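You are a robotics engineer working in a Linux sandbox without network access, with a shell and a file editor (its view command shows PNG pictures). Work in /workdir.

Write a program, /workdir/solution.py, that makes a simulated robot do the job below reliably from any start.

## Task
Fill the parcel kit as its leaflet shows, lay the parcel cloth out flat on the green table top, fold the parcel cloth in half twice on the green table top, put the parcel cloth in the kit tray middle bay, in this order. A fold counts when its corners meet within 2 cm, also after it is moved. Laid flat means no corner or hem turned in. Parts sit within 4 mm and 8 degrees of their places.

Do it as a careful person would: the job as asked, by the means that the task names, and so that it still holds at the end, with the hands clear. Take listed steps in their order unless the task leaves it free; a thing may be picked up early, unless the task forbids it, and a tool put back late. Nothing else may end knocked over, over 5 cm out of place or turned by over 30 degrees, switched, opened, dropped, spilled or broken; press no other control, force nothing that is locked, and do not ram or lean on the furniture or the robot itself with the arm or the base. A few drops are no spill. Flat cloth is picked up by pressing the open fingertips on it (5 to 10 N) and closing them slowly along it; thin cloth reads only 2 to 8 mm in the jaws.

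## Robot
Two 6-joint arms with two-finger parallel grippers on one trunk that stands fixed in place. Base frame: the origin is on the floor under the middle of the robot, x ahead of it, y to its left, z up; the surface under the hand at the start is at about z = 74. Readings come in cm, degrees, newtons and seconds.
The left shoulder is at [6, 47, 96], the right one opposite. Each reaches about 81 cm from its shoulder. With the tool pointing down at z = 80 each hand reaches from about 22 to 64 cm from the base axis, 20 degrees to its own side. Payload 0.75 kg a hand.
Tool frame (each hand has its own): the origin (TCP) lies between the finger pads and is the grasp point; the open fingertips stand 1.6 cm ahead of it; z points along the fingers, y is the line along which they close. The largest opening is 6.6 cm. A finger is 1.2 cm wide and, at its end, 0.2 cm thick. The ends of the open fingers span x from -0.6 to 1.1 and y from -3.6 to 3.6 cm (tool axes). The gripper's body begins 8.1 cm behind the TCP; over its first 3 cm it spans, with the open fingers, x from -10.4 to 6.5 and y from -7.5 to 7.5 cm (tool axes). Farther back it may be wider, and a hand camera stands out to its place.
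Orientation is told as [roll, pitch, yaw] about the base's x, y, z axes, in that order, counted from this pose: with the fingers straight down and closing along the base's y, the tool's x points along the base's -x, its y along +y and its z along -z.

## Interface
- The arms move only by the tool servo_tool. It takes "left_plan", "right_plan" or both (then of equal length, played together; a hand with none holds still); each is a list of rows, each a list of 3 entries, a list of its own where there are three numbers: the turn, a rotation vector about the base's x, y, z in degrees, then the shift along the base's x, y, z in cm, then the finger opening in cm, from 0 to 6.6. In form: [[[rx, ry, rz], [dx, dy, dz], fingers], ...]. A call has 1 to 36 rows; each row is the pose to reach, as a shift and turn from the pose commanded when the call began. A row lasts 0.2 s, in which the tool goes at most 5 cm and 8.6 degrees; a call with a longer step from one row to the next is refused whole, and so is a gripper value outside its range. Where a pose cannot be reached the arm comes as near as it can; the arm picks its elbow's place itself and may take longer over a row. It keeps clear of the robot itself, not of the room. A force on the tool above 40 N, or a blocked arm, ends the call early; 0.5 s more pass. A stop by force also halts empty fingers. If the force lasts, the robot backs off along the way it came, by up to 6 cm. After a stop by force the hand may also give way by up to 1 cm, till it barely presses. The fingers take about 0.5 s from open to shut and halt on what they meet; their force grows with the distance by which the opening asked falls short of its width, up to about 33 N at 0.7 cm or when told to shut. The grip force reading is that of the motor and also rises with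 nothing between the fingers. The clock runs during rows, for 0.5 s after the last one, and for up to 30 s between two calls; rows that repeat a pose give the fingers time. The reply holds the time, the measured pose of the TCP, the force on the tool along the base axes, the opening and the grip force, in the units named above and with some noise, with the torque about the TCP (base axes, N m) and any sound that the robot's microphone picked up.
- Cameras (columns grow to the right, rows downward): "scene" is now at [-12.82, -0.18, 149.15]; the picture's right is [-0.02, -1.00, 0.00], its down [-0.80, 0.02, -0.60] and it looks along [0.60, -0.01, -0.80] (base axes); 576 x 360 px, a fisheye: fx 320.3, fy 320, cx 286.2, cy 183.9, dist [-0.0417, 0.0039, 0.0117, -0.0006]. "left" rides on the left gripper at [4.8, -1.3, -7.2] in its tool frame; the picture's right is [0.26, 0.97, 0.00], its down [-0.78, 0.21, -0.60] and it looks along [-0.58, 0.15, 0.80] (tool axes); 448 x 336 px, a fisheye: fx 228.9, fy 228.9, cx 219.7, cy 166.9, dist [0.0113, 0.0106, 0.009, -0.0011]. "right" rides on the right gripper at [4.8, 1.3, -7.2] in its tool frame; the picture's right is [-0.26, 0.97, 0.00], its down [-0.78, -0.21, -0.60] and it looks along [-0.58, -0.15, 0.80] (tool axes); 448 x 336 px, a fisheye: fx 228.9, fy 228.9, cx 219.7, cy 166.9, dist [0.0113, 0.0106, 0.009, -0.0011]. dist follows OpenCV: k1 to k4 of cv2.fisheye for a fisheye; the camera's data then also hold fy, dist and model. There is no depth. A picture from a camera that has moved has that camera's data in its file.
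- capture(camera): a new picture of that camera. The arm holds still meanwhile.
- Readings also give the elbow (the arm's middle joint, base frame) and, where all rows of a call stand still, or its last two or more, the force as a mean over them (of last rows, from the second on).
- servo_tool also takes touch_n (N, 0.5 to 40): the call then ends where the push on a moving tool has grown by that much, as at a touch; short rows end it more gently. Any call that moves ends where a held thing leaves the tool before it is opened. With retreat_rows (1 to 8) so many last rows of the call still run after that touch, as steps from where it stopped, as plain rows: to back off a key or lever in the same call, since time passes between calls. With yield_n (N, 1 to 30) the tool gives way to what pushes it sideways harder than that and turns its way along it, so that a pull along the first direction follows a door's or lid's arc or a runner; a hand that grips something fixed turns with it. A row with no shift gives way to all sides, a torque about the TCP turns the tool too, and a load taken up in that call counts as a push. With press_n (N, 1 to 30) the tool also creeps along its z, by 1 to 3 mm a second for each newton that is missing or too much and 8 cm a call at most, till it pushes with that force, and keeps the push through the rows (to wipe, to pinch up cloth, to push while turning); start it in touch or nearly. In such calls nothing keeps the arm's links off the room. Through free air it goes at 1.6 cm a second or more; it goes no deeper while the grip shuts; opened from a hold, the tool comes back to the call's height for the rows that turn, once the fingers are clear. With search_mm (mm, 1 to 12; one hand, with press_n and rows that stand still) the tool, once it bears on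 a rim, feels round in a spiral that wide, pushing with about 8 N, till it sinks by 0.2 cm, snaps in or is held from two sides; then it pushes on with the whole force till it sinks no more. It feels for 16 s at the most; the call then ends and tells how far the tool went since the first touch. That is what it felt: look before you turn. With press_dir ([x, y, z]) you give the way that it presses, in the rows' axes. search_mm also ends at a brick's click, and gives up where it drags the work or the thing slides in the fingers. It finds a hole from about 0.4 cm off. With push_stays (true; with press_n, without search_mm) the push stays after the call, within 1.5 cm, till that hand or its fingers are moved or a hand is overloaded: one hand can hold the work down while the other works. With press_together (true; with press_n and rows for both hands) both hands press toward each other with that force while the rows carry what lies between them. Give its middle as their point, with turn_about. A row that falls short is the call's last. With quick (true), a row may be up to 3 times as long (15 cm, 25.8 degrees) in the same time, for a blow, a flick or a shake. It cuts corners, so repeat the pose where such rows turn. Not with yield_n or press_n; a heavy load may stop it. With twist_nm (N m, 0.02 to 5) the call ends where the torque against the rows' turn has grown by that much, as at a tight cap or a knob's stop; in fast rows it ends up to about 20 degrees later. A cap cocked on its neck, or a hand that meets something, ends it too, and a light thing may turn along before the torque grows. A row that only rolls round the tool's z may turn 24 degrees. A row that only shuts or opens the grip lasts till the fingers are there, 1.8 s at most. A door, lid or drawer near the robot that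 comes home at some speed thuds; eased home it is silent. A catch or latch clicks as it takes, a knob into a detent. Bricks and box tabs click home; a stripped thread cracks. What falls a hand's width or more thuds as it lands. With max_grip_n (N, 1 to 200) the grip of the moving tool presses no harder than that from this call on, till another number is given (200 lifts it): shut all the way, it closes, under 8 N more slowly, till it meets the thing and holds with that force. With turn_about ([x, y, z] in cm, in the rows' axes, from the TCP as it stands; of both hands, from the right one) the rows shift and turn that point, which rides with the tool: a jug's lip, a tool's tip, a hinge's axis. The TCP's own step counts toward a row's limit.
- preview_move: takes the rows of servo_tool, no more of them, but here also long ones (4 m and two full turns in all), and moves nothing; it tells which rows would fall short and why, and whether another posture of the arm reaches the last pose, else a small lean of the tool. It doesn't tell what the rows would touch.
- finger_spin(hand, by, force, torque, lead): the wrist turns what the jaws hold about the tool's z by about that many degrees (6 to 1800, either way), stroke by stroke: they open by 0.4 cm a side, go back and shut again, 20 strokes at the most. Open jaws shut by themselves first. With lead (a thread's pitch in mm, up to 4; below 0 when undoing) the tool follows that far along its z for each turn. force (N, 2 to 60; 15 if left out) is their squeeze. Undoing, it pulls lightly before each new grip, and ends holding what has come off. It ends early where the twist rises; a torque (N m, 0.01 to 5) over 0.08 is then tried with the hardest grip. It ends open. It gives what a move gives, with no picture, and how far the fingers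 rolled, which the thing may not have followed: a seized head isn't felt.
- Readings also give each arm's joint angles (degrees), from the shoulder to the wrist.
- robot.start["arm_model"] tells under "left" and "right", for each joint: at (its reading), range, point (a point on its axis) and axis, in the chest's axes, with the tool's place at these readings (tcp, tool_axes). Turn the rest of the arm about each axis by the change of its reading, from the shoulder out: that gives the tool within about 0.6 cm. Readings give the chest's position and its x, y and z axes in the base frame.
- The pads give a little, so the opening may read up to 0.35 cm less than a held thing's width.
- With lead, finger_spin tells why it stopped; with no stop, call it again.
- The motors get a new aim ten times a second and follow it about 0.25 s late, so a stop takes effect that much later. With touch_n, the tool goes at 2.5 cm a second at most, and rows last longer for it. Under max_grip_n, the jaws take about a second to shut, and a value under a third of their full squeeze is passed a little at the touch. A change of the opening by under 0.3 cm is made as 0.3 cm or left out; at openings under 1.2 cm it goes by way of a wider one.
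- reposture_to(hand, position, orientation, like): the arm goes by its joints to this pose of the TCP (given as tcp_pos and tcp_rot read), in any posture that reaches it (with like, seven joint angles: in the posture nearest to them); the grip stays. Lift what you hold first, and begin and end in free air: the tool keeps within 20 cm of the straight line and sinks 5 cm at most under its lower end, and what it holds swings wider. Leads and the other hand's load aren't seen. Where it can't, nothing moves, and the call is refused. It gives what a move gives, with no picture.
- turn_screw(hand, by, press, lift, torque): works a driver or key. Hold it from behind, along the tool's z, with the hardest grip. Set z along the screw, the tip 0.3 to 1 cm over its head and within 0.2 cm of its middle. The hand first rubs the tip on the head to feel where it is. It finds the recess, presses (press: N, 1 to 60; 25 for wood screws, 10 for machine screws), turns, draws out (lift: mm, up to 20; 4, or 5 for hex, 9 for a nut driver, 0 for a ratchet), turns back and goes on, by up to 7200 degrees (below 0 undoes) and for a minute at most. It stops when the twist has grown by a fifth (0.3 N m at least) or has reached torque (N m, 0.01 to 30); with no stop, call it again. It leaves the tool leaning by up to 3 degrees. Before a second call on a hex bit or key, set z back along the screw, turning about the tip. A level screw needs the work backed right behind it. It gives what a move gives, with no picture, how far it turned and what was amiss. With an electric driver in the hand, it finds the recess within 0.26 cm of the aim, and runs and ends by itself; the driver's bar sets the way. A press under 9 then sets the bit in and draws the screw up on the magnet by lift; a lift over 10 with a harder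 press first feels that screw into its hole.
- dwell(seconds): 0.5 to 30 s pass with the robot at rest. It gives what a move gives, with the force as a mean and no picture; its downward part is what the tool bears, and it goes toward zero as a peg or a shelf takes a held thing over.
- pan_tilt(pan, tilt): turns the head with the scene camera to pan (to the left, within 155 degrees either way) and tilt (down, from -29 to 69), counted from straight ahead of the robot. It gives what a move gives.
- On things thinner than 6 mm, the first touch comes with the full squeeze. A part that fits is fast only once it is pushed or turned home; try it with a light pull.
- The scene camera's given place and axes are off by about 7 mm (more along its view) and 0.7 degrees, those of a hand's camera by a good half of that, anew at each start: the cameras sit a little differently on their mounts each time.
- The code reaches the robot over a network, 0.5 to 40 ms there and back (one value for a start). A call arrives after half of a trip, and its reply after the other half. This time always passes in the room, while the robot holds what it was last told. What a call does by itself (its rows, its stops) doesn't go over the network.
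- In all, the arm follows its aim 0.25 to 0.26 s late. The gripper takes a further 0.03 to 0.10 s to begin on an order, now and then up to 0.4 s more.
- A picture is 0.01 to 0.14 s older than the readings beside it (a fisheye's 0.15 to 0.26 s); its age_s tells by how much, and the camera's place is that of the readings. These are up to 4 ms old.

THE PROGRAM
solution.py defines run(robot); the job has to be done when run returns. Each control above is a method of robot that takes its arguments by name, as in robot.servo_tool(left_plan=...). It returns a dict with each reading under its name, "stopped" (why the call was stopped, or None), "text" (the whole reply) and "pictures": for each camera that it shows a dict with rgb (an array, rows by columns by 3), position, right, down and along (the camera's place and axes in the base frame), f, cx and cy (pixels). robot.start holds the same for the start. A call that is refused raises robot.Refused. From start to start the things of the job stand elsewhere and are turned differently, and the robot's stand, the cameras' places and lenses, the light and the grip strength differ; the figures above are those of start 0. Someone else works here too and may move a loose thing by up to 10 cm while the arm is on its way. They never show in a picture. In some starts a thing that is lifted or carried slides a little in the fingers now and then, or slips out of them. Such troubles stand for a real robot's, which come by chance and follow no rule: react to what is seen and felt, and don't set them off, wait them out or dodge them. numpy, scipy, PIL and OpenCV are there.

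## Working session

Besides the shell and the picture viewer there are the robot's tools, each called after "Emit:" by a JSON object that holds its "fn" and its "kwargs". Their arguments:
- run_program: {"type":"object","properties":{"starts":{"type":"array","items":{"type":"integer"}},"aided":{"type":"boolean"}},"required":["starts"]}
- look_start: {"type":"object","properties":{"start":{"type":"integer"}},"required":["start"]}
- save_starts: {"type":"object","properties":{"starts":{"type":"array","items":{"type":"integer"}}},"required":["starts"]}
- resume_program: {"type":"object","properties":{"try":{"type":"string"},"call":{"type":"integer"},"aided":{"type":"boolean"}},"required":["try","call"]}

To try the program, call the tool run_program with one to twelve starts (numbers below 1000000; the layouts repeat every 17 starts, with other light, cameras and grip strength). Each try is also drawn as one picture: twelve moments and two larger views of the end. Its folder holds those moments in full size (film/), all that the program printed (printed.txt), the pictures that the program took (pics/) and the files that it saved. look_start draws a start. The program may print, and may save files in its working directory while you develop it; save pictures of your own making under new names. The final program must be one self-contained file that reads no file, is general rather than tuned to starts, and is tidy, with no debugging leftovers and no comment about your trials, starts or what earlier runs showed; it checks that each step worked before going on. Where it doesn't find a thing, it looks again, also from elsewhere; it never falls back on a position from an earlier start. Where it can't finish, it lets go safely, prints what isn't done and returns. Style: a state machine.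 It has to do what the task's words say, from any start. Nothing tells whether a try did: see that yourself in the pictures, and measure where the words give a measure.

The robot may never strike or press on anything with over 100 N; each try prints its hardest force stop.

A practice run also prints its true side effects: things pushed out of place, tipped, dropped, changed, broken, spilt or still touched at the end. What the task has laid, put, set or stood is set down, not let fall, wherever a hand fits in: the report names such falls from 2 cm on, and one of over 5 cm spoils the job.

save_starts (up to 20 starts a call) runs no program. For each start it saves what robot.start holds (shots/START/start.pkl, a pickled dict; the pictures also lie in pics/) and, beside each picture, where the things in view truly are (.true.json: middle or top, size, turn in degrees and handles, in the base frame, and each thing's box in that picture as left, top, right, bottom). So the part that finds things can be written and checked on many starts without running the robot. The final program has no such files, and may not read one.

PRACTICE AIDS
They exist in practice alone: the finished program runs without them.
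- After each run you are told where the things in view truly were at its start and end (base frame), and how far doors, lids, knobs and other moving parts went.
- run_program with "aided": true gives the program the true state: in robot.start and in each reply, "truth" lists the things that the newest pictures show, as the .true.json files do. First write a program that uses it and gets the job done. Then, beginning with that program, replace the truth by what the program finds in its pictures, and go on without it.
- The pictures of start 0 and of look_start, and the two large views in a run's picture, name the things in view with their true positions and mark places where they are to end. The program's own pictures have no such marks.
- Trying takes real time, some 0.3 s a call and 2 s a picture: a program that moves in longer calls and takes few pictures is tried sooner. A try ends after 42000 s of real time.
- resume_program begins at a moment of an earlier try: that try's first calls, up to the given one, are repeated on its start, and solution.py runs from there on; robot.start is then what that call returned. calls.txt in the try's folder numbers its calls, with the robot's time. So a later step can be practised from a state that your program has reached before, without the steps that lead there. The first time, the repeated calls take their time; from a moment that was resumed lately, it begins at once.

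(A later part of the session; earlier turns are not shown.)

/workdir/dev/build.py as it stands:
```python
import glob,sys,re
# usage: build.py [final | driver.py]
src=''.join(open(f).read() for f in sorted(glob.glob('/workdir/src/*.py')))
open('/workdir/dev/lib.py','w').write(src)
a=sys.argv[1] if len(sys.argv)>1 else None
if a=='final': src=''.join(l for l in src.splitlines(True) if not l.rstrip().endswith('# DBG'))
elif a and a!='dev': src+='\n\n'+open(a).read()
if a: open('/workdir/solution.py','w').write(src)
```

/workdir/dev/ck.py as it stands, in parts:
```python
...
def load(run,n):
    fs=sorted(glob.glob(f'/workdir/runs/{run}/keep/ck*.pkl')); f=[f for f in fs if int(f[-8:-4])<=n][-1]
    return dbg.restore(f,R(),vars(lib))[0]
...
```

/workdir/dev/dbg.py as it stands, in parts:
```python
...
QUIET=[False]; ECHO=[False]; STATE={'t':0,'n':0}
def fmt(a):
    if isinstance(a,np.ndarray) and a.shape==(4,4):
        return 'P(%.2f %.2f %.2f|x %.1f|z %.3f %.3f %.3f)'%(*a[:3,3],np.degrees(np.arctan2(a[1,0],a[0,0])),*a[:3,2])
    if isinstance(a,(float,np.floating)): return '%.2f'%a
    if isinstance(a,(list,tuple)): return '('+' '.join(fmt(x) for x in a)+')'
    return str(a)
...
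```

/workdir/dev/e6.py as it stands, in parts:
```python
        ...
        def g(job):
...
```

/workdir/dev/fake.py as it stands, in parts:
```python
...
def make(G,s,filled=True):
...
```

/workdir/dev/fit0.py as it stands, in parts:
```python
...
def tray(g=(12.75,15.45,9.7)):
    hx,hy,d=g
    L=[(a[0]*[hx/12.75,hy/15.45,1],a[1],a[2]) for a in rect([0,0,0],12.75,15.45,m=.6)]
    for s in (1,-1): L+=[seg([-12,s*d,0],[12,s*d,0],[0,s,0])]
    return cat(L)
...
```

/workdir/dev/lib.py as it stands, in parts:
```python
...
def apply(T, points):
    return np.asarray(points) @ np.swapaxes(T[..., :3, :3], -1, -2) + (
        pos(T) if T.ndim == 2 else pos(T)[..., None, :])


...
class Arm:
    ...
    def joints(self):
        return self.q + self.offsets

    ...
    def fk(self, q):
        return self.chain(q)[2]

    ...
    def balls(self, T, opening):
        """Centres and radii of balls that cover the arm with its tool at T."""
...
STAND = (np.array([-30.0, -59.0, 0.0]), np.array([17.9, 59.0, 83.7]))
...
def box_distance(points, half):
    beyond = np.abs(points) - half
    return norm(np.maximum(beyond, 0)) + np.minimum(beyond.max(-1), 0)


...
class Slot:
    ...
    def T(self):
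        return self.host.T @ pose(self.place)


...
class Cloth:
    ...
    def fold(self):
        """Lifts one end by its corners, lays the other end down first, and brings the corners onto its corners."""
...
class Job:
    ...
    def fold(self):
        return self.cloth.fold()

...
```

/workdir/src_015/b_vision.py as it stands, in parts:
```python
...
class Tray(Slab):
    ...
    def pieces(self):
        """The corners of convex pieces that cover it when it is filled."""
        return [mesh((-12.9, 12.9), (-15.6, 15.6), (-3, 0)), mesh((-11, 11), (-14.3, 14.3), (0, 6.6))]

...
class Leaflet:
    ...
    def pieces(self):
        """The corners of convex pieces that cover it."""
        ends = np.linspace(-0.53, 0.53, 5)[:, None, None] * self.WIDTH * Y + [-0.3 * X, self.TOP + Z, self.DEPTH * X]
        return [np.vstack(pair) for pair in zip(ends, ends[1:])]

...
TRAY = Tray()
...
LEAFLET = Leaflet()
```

```bash
cd /workdir && cat dev/fake.py && python3 dev/build.py && cat > dev/t30.py <<'E'
import sys; sys.path.insert(0,'/workdir/dev')
import fake,dbg,lib; from lib import *
G=vars(lib); dbg.QUIET[0]=True
for s in range(17):
    job=fake.make(G,s); c=job.cloth; f=job.finder
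    L=np.vstack([apply(f.leaflet.T,p) for p in f.leaflet.shape.pieces()]); T=apply(f.tray.T,TRAY.pieces()[0])
    e=apply(f.leaflet.T,[[0,-LEAFLET.WIDTH/2,0],[0,LEAFLET.WIDTH/2,0]])[:,:2]
    print(s,'front %.1f board %.1f'%(f.front,c.board),'ends',e.round(1).tolist(),'box',L.min(0)[:2].round(0),L.max(0)[:2].round(0),'tray',T.min(0)[:2].round(1),T.max(0)[:2].round(1))
E
python3 dev/t30.py; grep -n "class Leaflet" -A40 src/b_vision.py | head -70; grep -n STAND src/*.py | head
```

```text
# kinematic stand-in for the robot, to catch coding errors
import sys,pickle,json; sys.path.insert(0,'/workdir/dev')
import dbg; dbg.ECHO[0]=True
import numpy as np
def make(G,s,filled=True):
    import t11
    for k in ('Rig','Finder','Kit','View','LEAFLET','Heap','Chart'): setattr(t11,k,G[k])
    rig,f,kit=t11.build(s); start=rig.robot.start
    truth=json.load(open(f'/workdir/shots/{s}/pics/000_scene.true.json'))['things']
    from scipy.spatial.transform import Rotation as Ro
    class Fake:
        class Refused(Exception): pass
        def __init__(s): s.start=start; s.T={a.name:a.park.copy() for a in rig.arms}; s.w={a.name:6.6 for a in rig.arms}; s.t=0
        def reply(s,**k):
            r=dict(time=s.t,stopped=None,text='',truth=truth,**k)
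            for n,T in s.T.items():
                r[n+'_tcp_pos']=T[:3,3].tolist(); r[n+'_tcp_rot']=Ro.from_matrix(T[:3,:3]@G['DOWN']).as_euler('xyz',True).tolist(); r[n+'_gripper_width']=max(s.w[n],.35); r[n+'_contact_force']=[0,0,0]
            return r
        def servo_tool(s,left_plan=None,right_plan=None,**o):
            for n,p in (('left',left_plan),('right',right_plan)):
                if p:
                    assert len(p)<=36
                    a=np.array([[0]*6]+[r[0]+r[1] for r in p]); d=np.diff(a,axis=0); assert G['norm'](d[:,3:]).max()<5.01 and G['norm'](d[:,:3]).max()<8.7
                    s.T[n]=G['pose'](s.T[n][:3,3]+p[-1][1],G['rot'](p[-1][0])@s.T[n][:3,:3]); s.w[n]=p[-1][2]
            s.t+=.5+.2*len(left_plan or right_plan); return s.reply()
        def capture(s,camera):
            p=dict(start['pictures'][camera])
            if getattr(s,'poly',None) is not None:
                import cv2
                h,w=p['rgb'].shape[:2]; a=getattr(rig,camera,None); F=a.tcp@a.mount if a else G['camera_pose'](p)
                uv=np.stack(np.meshgrid(np.arange(w),np.arange(h)),-1).reshape(-1,1,2).astype(np.float64)
                d=cv2.fisheye.undistortPoints(uv,np.array([[p['f'],0,p['cx']],[0,p['fy'],p['cy']],[0,0,1]]),np.array(p['dist'],float))[:,0]
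                d=np.c_[d,np.ones(len(d))]@F[:3,:3].T; P=F[:3,3]+d*((74.15-F[2,3])/np.minimum(d[:,2],-1e-3))[:,None]
                m=np.zeros((2000,2000),np.uint8); cv2.fillPoly(m,[np.int32((np.array(s.poly)[:,:2]+(0,100))*10)],1)
                c=np.clip(np.int32((P[:,:2]+(0,100))*10),0,1999); ins=m[c[:,1],c[:,0]].reshape(h,w,1)
                p['rgb']=np.uint8(np.where(ins,(215,205,180),(85,125,95)))
                if a:
                    v=G['View'](p,F); [v.hide(G['apply'](a.tcp,x)) for x in G['finger_points'](a.width,(1.6,-5,-7))]; p['rgb'][v.hidden>0]=(40,40,36)
            return s.reply(pictures={camera:p})
        def pan_tilt(s,**k): return s.reply()
        def dwell(s,**k): return s.reply()
    rig.robot=Fake()
    for a in rig.arms: a.command=a.park.copy(); a.trail[:]=0; a.learn=lambda m:None
    job=G['Job'].__new__(G['Job']); job.__init__(rig.robot); job.rig,job.finder,job.kit=rig,f,kit; job.cloth=G['Cloth'](rig,f); f.front=max(17.9,f.tray.T[0,3]-17); f.overview=lambda: None; f.follow=lambda *a: None; rig.robot.truth=truth
    for a in rig.arms+[None]: rig.picture(a)
    while kit.slot and filled:
        sl=kit.slot; t=next(t for t in rig.things if t.shape is not None and getattr(t.shape,'name','')==sl.shape.name and not t.placed); t.T,t.placed,sl.thing=sl.T,True,t
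    return job
if __name__=='__main__':
    G={'__name__':'x'}; exec(compile(open('/workdir/solution.py').read(),'/workdir/solution.py','exec'),G)
    for s in eval(sys.argv[1]):
        job=make(G,s); print('==',s,job.STATES[sys.argv[2] if len(sys.argv)>2 else 'finish'](job))
0 front 17.9 board 52.2 ends [[52.4, 13.9], [52.1, 55.9]] box [52. 13.] [72. 57.] tray [ 21.1 -48.6] [ 46.9 -17.4]
1 front 22.0 board 59.6 ends [[59.6, 10.9], [60.5, 52.9]] box [59.  9.] [80. 54.] tray [ 26.1 -58.6] [ 51.9 -27.4]
2 front 17.9 board 51.8 ends [[51.8, 11.8], [52.7, 53.8]] box [51. 10.] [72. 55.] tray [ 21.1 -53.6] [ 46.9 -22.4]
3 front 17.9 board 52.9 ends [[52.9, 0.1], [53.3, 42.1]] box [53. -1.] [73. 43.] tray [ 21.1 -63.6] [ 46.9 -32.4]
4 front 22.0 board 58.9 ends [[59.7, -6.3], [58.5, 35.7]] box [58. -8.] [79. 38.] tray [ 26.1 -68.6] [ 51.9 -37.4]
5 front 17.9 board 47.8 ends [[47.8, -2.3], [50.8, 39.6]] box [47. -5.] [70. 41.] tray [ 21.1 -63.6] [ 46.9 -32.4]
6 front 22.0 board 62.0 ends [[62.0, 6.5], [62.2, 48.5]] box [62.  5.] [82. 50.] tray [ 26.1 -58.6] [ 51.9 -27.4]
7 front 17.9 board 57.3 ends [[57.3, 20.9], [58.7, 62.8]] box [57. 19.] [78. 64.] tray [ 21.1 -53.6] [ 46.9 -22.4]
8 front 22.0 board 53.8 ends [[53.8, 7.6], [58.4, 49.4]] box [53.  4.] [78. 51.] tray [ 26.1 -58.6] [ 51.9 -27.4]
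9 front 22.0 board 58.3 ends [[60.8, 1.9], [57.1, 43.8]] box [57.  1.] [80. 47.] tray [ 26.1 -58.6] [ 51.9 -27.4]
10 front 17.9 board 56.1 ends [[56.6, 6.7], [55.8, 48.6]] box [56.  5.] [76. 50.] tray [ 21.1 -53.6] [ 46.9 -22.4]
11 front 17.9 board 52.2 ends [[52.2, 10.2], [56.1, 52.1]] box [52.  7.] [75. 53.] tray [ 21.1 -58.6] [ 46.9 -27.4]
12 front 22.0 board 61.6 ends [[61.6, 13.0], [62.6, 54.9]] box [61. 11.] [82. 56.] tray [ 26.1 -58.6] [ 51.9 -27.4]
13 front 17.9 board 53.1 ends [[53.1, 4.3], [53.4, 46.3]] box [53.  3.] [73. 48.] tray [ 21.1 -63.6] [ 46.9 -32.4]
14 front 22.0 board 58.0 ends [[58.0, 4.0], [58.0, 46.0]] box [58.  3.] [77. 47.] tray [ 26.1 -58.6] [ 51.9 -27.4]
15 front 17.9 board 58.5 ends [[58.6, 5.0], [58.6, 47.0]] box [58.  4.] [78. 48.] tray [ 21.1 -63.6] [ 46.9 -32.4]
16 front 22.0 board 60.0 ends [[61.7, 4.4], [59.2, 46.3]] box [59.  3.] [81. 49.] tray [ 26.1 -58.6] [ 51.9 -27.4]
299:class Leaflet:
300-    """A board that leans back on a prop; its origin is the middle of its lower edge."""
301-    name = "leaflet"
302-    WIDTH, DEPTH, TOP = 42.0, 19.3, np.array([13.2, 0.0, 26.5])
303-
304-    def distance(self, points):
305-        return np.max([points @ np.cross(unit(self.TOP), Y), points[..., 0] - self.DEPTH,
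306-                       box_distance(points[..., 1:], (self.WIDTH / 2, self.TOP[2]))], 0)
307-
308-    def pieces(self):
309-        """The corners of convex pieces that cover it."""
310-        ends = np.linspace(-0.53, 0.53, 5)[:, None, None] * self.WIDTH * Y + [-0.3 * X, self.TOP + Z, self.DEPTH * X]
311-        return [np.vstack(pair) for pair in zip(ends, ends[1:])]
312-
313-    def outline(self, grow):
314-        up, across = unit(self.TOP), np.linspace(-0.48, 0.48, 30)[:, None] * self.WIDTH * Y
315-        sides = [np.linspace(0.05, 0.95, 14)[:, None] * self.TOP + s * (self.WIDTH / 2 + grow) * Y for s in (1, -1)]
316-        return np.vstack([across - grow * up, across[::2] + self.TOP + grow * up] + sides)
317-
318-    def search(self, views):
319-        """The likeliest pose, and its score: paper inside the outline, and none outside."""
320-        def best(spots, yaws, grow):
321-            poses = pose(on_table(np.repeat(spots, len(yaws), 0)), turn(2, np.tile(yaws, len(spots))))
322-            inner, outer = (apply(poses, self.outline(g)) for g in (-grow, grow))
323-            steps = counts = 0
324-            for view in views:
325-                paper, seen = view.share("white", "cloth", "tinted"), view.sees(inner)
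326-                steps += ((sample(paper, view.pixel(inner)) - sample(paper, view.pixel(outer))) * seen).sum(1)
327-                counts += seen.sum(1)
328-            scores = steps / (counts + 20)
329-            return scores.max(), poses[scores.argmax()]
330-
331-        _, T = best(mesh(np.arange(40, 70, 1.5), np.arange(-10, 55, 1.5)), np.arange(-12, 13, 4), 1.0)
332-        _, T = best(around(pos(T), 2, 0.4), heading(T[:, 0]) + np.arange(-4, 5), 0.6)
333-        return best(around(pos(T), 0.6, 0.15), heading(T[:, 0]) + np.arange(-3, 4) / 3, 0.35)
334-
335-
336-class Heap:
337-    """The cloth as a soft obstacle, from its mask on a chart."""
338-    name = "parcel cloth"
339-
src/b_vision.py:22:STAND = (np.array([-30.0, -59.0, 0.0]), np.array([17.9, 59.0, 83.7]))
src/b_vision.py:111:        drop = np.clip((STAND[1][2] - self.eye[2]) / np.minimum(rays[..., 2], -1e-6), 0, 1)
src/b_vision.py:112:        behind_stand = (drop < 1) & (self.eye[0] + drop * rays[..., 0] < STAND[1][0])
src/d_rig.py:164:        gaps = box_distance(centres - np.mean(STAND, 0), (STAND[1] - STAND[0]) / 2)
```

```bash
cd /workdir && for s in 37 39; do grep -n -B7 -A1 "fell short" runs/015_start$s/log.txt | cut -c1-420 | head -24; done; grep -h "TEXT" runs/015_start*/log.txt | sed 's/^\[[0-9 ]*\] //' | cut -c1-110 | sed 's/[0-9.-]\+/N/g' | sort | uniq -c | sort -rn | head -20; grep -h "pressed\|stroked\|lifted" runs/015_start42/log.txt | tail -32 | cut -c1-220
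```

```text
366-[366 714] STATE inspect CHECKPOINT 366 23.11 -9.44 714.40
367-[376 725] TRUE look ((17.56 27.37 74.10) (44.98 29.51 74.10) (47.98 -11.83 74.10) (18.57 -12.24 74.40)) open 0.97 top 75.40 d01 27.5 d32 29.4 d03 39.6 d12 41.4 max 49.6
368-[376 725] shape [29.41 40.95 28.41 41.24] area 0.98 0.98 depths -0.52 0.49 tips (0.90 0.48 0.96 1.26) sure 0.82
369-[376 725] did inspect min 51.46
370-[376 725] STATE fold CHECKPOINT 376 27.75 -12.51 725.00
371-[376 725] fold way ((18.40 -12.40) (48.20 -12.00)) (45 45) [25.  5.] 7.26
372-[376 725] fold plan (45 45) ((P(23.02 -7.64 75.92|x 45.7|z -0.485 -0.497 -0.719) P(44.12 -8.10 75.79|x -44.3|z -0.149 0.145 -0.978)) (P(28.88 15.67 75.60|x -45.0|z 0.000 0.000 -1.000) P(29.23 -5.32 75.60|x -135.0|z 0.000 0.000 -1.000)))
373:[378 730] RETRY a move was stopped: the arm fell short
374-[378 730] STATE regain CHECKPOINT 378 18.67 -12.18 730.00
--
377-[384 742] slab kit tray 75 0.26 P(32.92 -47.78 77.51|x -1.6|z 0.002 0.002 1.000)
378-[395 754] TRUE look ((17.56 27.37 74.10) (44.98 29.51 74.10) (47.98 -11.83 74.10) (18.57 -12.24 74.40)) open 0.97 top 75.40 d01 27.5 d32 29.4 d03 39.6 d12 41.4 max 49.6
379-[395 754] shape [29.37 40.97 28.52 41.23] area 0.98 0.98 depths -0.47 0.39 tips (0.97 0.46 0.94 1.39) sure 0.82
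380-[395 754] did inspect min 52.64
381-[395 754] STATE fold CHECKPOINT 395 27.60 -17.89 754.00
382-[395 754] fold way ((18.50 -12.30) (48.10 -12.00)) (45 45) [25.  5.] 6.87
383-[395 754] fold plan (45 45) ((P(23.19 -7.55 75.92|x 45.7|z -0.485 -0.497 -0.719) P(44.10 -8.03 75.79|x -44.3|z -0.149 0.145 -0.978)) (P(28.88 15.67 75.60|x -45.0|z 0.000 0.000 -1.000) P(29.23 -5.32 75.60|x -135.0|z 0.000 0.000 -1.000)))
384:[397 759] RETRY a move was stopped: the arm fell short
385-[397 759] STATE regain CHECKPOINT 397 19.10 -11.16 759.00
404-[461 814] TRUE look ((18.74 29.92 74.10) (47.64 29.51 74.10) (47.68 -11.09 74.80) (18.48 -10.88 74.40)) open 0.97 top 75.00 d01 28.9 d32 29.2 d03 40.8 d12 40.6 max 50.2
405-[461 814] shape [29.82 41.48 28.76 41.3 ] area 1.00 1.00 depths -0.12 0.46 tips (0.51 1.24 0.35 0.32) sure 0.82
406-[461 814] did inspect min 64.70
407-[461 814] STATE fold CHECKPOINT 461 27.74 -21.64 813.90
408-[461 814] fold way ((18.00 -11.20) (47.80 -11.50)) (45 45) [25.  5.] 8.35
409-[461 814] fold plan (45 45) ((P(22.69 -6.62 75.93|x 44.5|z -0.459 -0.450 -0.766) P(43.78 -7.40 75.74|x -45.5|z -0.097 0.099 -0.990)) (P(28.88 15.67 75.60|x -45.0|z 0.000 0.000 -1.000) P(29.23 -5.32 75.60|x -135.0|z 0.000 0.000 -1.000)))
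410-[462 818] learn: outlier left [-0.04 -0.08 -0.6  -0.87  0.42  0.55]
411:[463 818] RETRY a move was stopped: the arm fell short
412-[463 818] STATE regain CHECKPOINT 463 17.84 -12.41 818.30
--
418-[480 843] did inspect min 65.99
419-[480 843] STATE fold CHECKPOINT 480 27.51 -22.65 843.00
420-[480 843] fold way ((17.80 -10.90) (47.80 -11.20)) (45 45) [25.  5.] 9.43
421-[480 843] fold way ((17.80 -10.90) (47.80 -11.20)) (45 45) [25.  8.] 9.44
422-[480 843] fold way ((17.80 -10.90) (47.80 -11.20)) (45 22) [25.  5.] 9.35
423-[480 843] fold way ((17.80 -10.90) (47.80 -11.20)) (22 45) [25.  5.] 7.10
424-[480 843] fold plan (22 45) ((P(21.65 -5.53 75.69|x -158.5|z -0.437 -0.172 -0.883) P(43.80 -7.10 75.74|x -45.5|z -0.097 0.099 -0.990)) (P(30.12 16.49 75.67|x 112.0|z 0.026 -0.065 -0.998) P(29.23 -5.32 75.60|x -135.0|z 0.000 0.000 -1.000)))
425:[483 855] RETRY a move was stopped: the arm fell short
426-[483 855] STATE regain CHECKPOINT 483 17.73 -11.94 855.20
--
432-[500 879] did inspect min 67.61
433-[500 879] STATE fold CHECKPOINT 500 27.63 -22.39 879.30
434-[500 879] fold way ((17.70 -10.90) (47.80 -11.20)) (45 45) [25.  5.] 9.67
435-[500 879] fold way ((17.70 -10.90) (47.80 -11.20)) (45 45) [25.  8.] 9.69
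[323 586] pressed (([-0.04  0.09  0.09] [-2.4  4.1 11.2] 0.14 -11.83) ([ 0.09  0.09 -0.01] [ 4.6  4.6 11.1] 0.12 -0.12))
[324 599] stroked (([ 0.12 -0.1   0.11] [ 2.3 -3.5  9.7] 0.22) ([-0.15  0.17  0.01] [-2.1 -2.1  9.8] 0.00))
[325 601] lifted (0.22 0.00)
[329 606] pressed (([-0.05  0.03  0.  ] [-0.1 -1.  11. ] 0.21 -0.43))
[330 612] stroked (([-0.11  0.19  0.01] [-6.  -5.   8.8] 0.22))
[331 614] lifted (0.22)
[352 648] pressed (([-0.08 -0.02  0.13] [ 0.2  0.1 11.4] -0.06 23.24) ([-0.18  0.21  0.13] [-3.3 -2.3  6.2] 0.25 15.29))
[353 652] stroked (([ 0.15 -0.17  0.02] [ 4.  -4.8 -2.5] 4.59) ([0.08 0.17 0.1 ] [ 4.5  7.3 -0.6] 4.62))
[371 676] pressed (([0.04 0.03 0.14] [-1.9  0.8 12.5] -0.05 0.15) ([0.04 0.   0.02] [ 6.1  4.3 11.9] -0.24 -0.01))
[372 680] stroked (([ 0.02 -0.04  0.13] [-0.8  0.  12.5] 0.00) ([-0.34  0.36  0.03] [ 1.9  1.8 10.8] 0.25))
[373 681] lifted (0.00 0.25)
[377 687] pressed (([ 0.13 -0.03  0.13] [ 1.6 -0.5 14.4] 0.25 0.14))
[378 696] stroked (([ 0.12 -0.31  0.12] [ 1.2 -1.2 11.9] 0.42))
[379 697] lifted (0.22)
[390 717] pressed (([ 0.04 -0.34  0.29] [-0.9 -1.2  7.3] 0.24 0.08) ([-0.1   0.21  0.06] [5.6 4.7 5.9] -0.37 -0.17))
[391 721] stroked (([-0.11 -0.23 -0.07] [-7.3  1.5  4.1] 4.65) ([-0.35  0.47  0.06] [-8.5 -5.5  3.7] 4.59))
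[411 751] pressed (([-0.07  0.07 -0.  ] [ 2.5 -3.4 10. ] -0.05 26.75) ([-0.1  -0.09  0.01] [ 4.3  4.4 12.8] 0.03 0.12))
[412 754] stroked (([-0.21 -0.08  0.02] [ 4.4 -9.4  1.8] 0.22) ([ 0.42 -0.35  0.04] [-2.6 -5.3  8. ] 0.25))
[413 756] lifted (0.22 0.25)
[430 781] pressed (([ 0.11 -0.04  0.18] [-2.3  2.6  8.6] 0.09 -4.20) ([0.07 0.1  0.22] [1.4 2.4 8.3] 0.19 -0.54))
[431 784] stroked (([ 0.08 -0.31  0.2 ] [ 3.5 -6.   0.7] 4.62) ([0.1  0.32 0.27] [ 5.6  6.8 -0.8] 4.59))
[448 809] pressed (([ 0.14 -0.05  0.19] [ 0.8  0.3 11. ] -0.36 -15.72) ([-0.03 -0.04  0.13] [-2.7 -4.  12.4] -0.06 -0.05))
[449 813] stroked (([ 0.01 -0.11  0.22] [  3.6 -10.5   2.2] 0.39) ([ 0.43 -0.44  0.17] [ -6.4 -10.3  11.6] 0.42))
[450 814] lifted (0.39 0.39)
[476 849] pressed (([-0.04 -0.15  0.4 ] [0.  1.1 6.5] 0.03 -16.02) ([0.09 0.2  0.43] [1.4 1.7 5.3] 0.16 12.31))
[477 853] stroked (([-0.04 -0.11  0.08] [ 5.1 -6.9 -2.6] 5.46) ([ 0.01  0.   -0.02] [ 5.2  5.9 -3.8] 5.46))
[492 873] pressed (([-0.11 -0.02  0.2 ] [-3.  -6.7 14.2] -0.31 -11.78))
[493 877] stroked (([-0.27  0.22  0.25] [ 2.9 11.1  3.7] 0.48))
[494 879] lifted (0.48)
[509 899] pressed (([-0.14 -0.09  0.05] [-3.9 -1.9 14.5] -0.21 -0.27))
[510 903] stroked (([-0.36 -0.05 -0.03] [-6.6  0.3 12.1] 6.61))
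```

```bash
cd /workdir && cat dev/ck.py | head -30; sed -n 375,381p runs/015_start37/calls.txt | cut -c1-300; cat > dev/t31.py <<'E'
import sys; sys.path.insert(0,'/workdir/dev')
import ck,dbg,lib; from lib import *
for run,n in (('015_start37',378),('015_start39',463),('015_start39',483)):
    r=ck.load(run,n); job=r[0] if isinstance(r,tuple) else r
    for a in job.rig.arms: print(run,n,a.name,dbg.fmt(a.tcp),a.joints.round(1),a.offsets.round(1),a.force)
E
python3 dev/t31.py
```

```text
# load a checkpoint offline: job=load('009_start15',36)
import sys,pickle,json,glob,time; sys.path.insert(0,'/workdir/dev')
import dbg; dbg.QUIET[0]=True
import lib; from lib import *
from PIL import Image
from cam import mont
class R:
    class Refused(Exception): pass
def load(run,n):
    fs=sorted(glob.glob(f'/workdir/runs/{run}/keep/ck*.pkl')); f=[f for f in fs if int(f[-8:-4])<=n][-1]
    return dbg.restore(f,R(),vars(lib))[0]
def shot(job,run,name):
    """the program's picture pics/NAME as a view"""
    p=json.load(open(f'/workdir/runs/{run}/pics/{name}.json')); p['rgb']=np.array(Image.open(f'/workdir/runs/{run}/pics/{name}.png').convert('RGB')); return p
def view_at(run,n,width=6.6,job=None):
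    d=f'/workdir/runs/{run}'; caps=[int(l.split()[0]) for l in open(d+'/calls.txt') if ' capture' in l]
    pics=[f.split('/')[-1][:-4] for f in sorted(glob.glob(d+'/pics/*.png')) if '/000_' not in f]
    job=job or load(run,n-1); name=pics[caps.index(n)]; p=shot(job,run,name)
    if 'scene' in name: return job,View(p,job.rig.calibration.scene if job.rig.calibration else camera_pose(p),job.rig.reference)
    a=getattr(job.rig,name[4:]); m0=job.rig.calibration.mounts[job.rig.arms.index(a)]
    st=pickle.load(open(f'/workdir/shots/{int(run.split("start")[1])}/start.pkl','rb')); a0=Arm(a.name,st)
    off=pos(camera_pose(st['pictures'][a.name]))-pos(a0.fk(a0.q)@m0)
    a.q=a.ik(shifted(camera_pose(p),-off)@inv(m0))[0]
    v=View(p,a.tcp@a.mount,job.rig.reference); v.arm=a; v.hide_fingers(a.tcp,width); return job,v
375 725.0 s capture
376 725.1 s capture
377 729.2 s servo_tool
378 730.0 s servo_tool
379 730.7 s servo_tool
380 732.5 s servo_tool
381 733.2 s servo_tool
015_start37 378 left P(18.64 -4.61 84.94|x 45.2|z -0.487 -0.493 -0.721) [  61.8   36.8   88.    54.4   54.6 -105.8] [ 0.2 -0.1 -0.2  0.7 -0.4 -0.3] [-4.5  8.   2.6]
015_start37 378 right P(44.39 -12.63 85.33|x -44.4|z -0.129 0.152 -0.980) [  37.4   39.1   71.7   12.2   70.2 -102.3] [-0.8 -0.1  0.2  1.1  0.9  0.9] [-7.7 -5.7  0.8]
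015_start39 463 left P(18.44 -3.56 85.43|x 44.0|z -0.455 -0.446 -0.771) [  62.7   34.4   89.1   48.5   54.4 -101.9] [-0.9 -0.3  0.3  1.9 -0.3 -2.1] [0.2 0.1 3.1]
015_start39 463 right P(43.43 -12.11 84.38|x -45.5|z -0.101 0.097 -0.990) [ 39.9  39.3  72.9   8.6  69.  -97.8] [ 1.   1.  -1.3 -2.8 -0.3 -0.2] [-7.  -6.6  0.8]
015_start39 483 left P(18.08 -3.22 84.94|x -158.3|z -0.437 -0.176 -0.882) [66.  40.1 74.7 30.2 69.3 75.8] [-0.9 -0.3  0.3  1.9 -0.3 -2.1] [-2.3 10.5  1.9]
015_start39 483 right P(43.56 -11.63 84.77|x -45.4|z -0.097 0.103 -0.990) [ 40.2  39.5  71.6   8.7  69.6 -97.6] [ 1.   1.  -1.3 -2.8 -0.3 -0.2] [-7.2 -6.   0.9]
```

```bash
cd /workdir && cat > dev/t31.py <<'E'
import sys; sys.path.insert(0,'/workdir/dev')
import ck,dbg,lib; from lib import *
job=ck.load('015_start37',376); rig=job.rig; c=job.cloth
class Stop(Exception): pass
def follow(paths,**k):
    for a,p in paths.items():
        T=a.fk(p); C,r=a.balls(T,a.grip); g=(box_distance(C-np.mean(STAND,0),(STAND[1]-STAND[0])/2)-r).min(-1)
        print(a.name,len(p)); 
        for t,q,x in zip(T[-12:],p[-12:],g[-12:]): print('  ',dbg.fmt(t),q.round(0),round(x,1))
    raise Stop
rig.follow=follow
try: c.fold()
except Stop: pass
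job=ck.load('015_start37',378); a=job.rig.left; C,r=a.balls(a.tcp,4.6); print((box_distance(C-np.mean(STAND,0),(STAND[1]-STAND[0])/2)-r).min(), a.width)
E
python3 dev/t31.py; ls runs/015_start37; tail -5 runs/015_start37/printed.txt | cut -c1-300
```

```text
left 11
   P(27.69 21.62 100.97|x 44.1|z -0.201 -0.207 -0.958) [  40.   -4.  106.   17.   80. -100.] 17.5
   P(27.41 18.13 99.67|x 42.6|z -0.244 -0.255 -0.936) [  42.    1.  104.   21.   77. -100.] 16.2
   P(26.90 14.70 98.27|x 41.4|z -0.287 -0.300 -0.910) [  45.    5.  102.   26.   74. -101.] 14.7
   P(26.18 11.36 96.74|x 40.7|z -0.327 -0.339 -0.882) [  47.   10.  100.   30.   71. -102.] 13.0
   P(25.25 8.16 95.09|x 40.4|z -0.365 -0.375 -0.852) [  50.   15.   98.   34.   68. -102.] 11.0
   P(24.15 5.10 93.30|x 40.5|z -0.399 -0.407 -0.822) [  52.   19.   96.   38.   65. -103.] 8.9
   P(22.87 2.21 91.36|x 41.2|z -0.429 -0.435 -0.792) [  55.   24.   94.   43.   62. -104.] 6.5
   P(21.44 -0.47 89.26|x 42.4|z -0.453 -0.461 -0.763) [  57.   28.   92.   47.   60. -104.] 4.0
   P(19.88 -2.92 86.99|x 44.1|z -0.473 -0.483 -0.737) [  60.   33.   90.   51.   57. -105.] 1.3
   P(18.97 -4.16 85.67|x 45.3|z -0.482 -0.494 -0.724) [  61.   36.   89.   54.   55. -105.] 0.0
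   P(18.63 -4.60 85.17|x 45.7|z -0.485 -0.497 -0.719) [  62.   36.   88.   54.   54. -105.] -0.4
right 7
   P(40.10 -12.80 99.11|x -72.5|z -0.070 0.248 -0.966) [ 39.  21.  76.  14.  77. -70.] 21.3
   P(41.12 -12.62 96.29|x -66.5|z -0.085 0.226 -0.970) [ 39.  25.  75.  14.  76. -77.] 20.7
   P(42.01 -12.56 93.39|x -60.6|z -0.102 0.204 -0.974) [ 39.  28.  75.  13.  75. -84.] 20.1
   P(42.76 -12.63 90.43|x -54.7|z -0.119 0.183 -0.976) [ 38.  32.  74.  13.  73. -91.] 19.4
   P(43.38 -12.81 87.42|x -48.8|z -0.136 0.161 -0.978) [ 38.  36.  74.  13.  72. -98.] 18.7
   P(43.66 -12.96 85.74|x -45.5|z -0.145 0.149 -0.978) [  37.   38.   73.   13.   71. -101.] 18.3
   P(43.75 -13.03 85.13|x -44.3|z -0.149 0.145 -0.978) [  37.   39.   73.   13.   71. -103.] 18.2
-0.6792391167729335 4.62
calls.txt
dbg
film
film.png
keep
log.txt
pics
printed.txt
solution.py
fold: the hands cannot carry the cloth that way
the cloth is not flat yet: it measures 20.7 by 29.9 cm
spread: a move was stopped: stopped in row 9 (left hand): the held thing left the tool; the commanded pose is now the measured one
the cloth is not flat yet: it measures 20.4 by 29.9 cm
Not done: the cloth is not laid flat; its first fold is not made; its second fold is not made; it is not in the middle bay
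```

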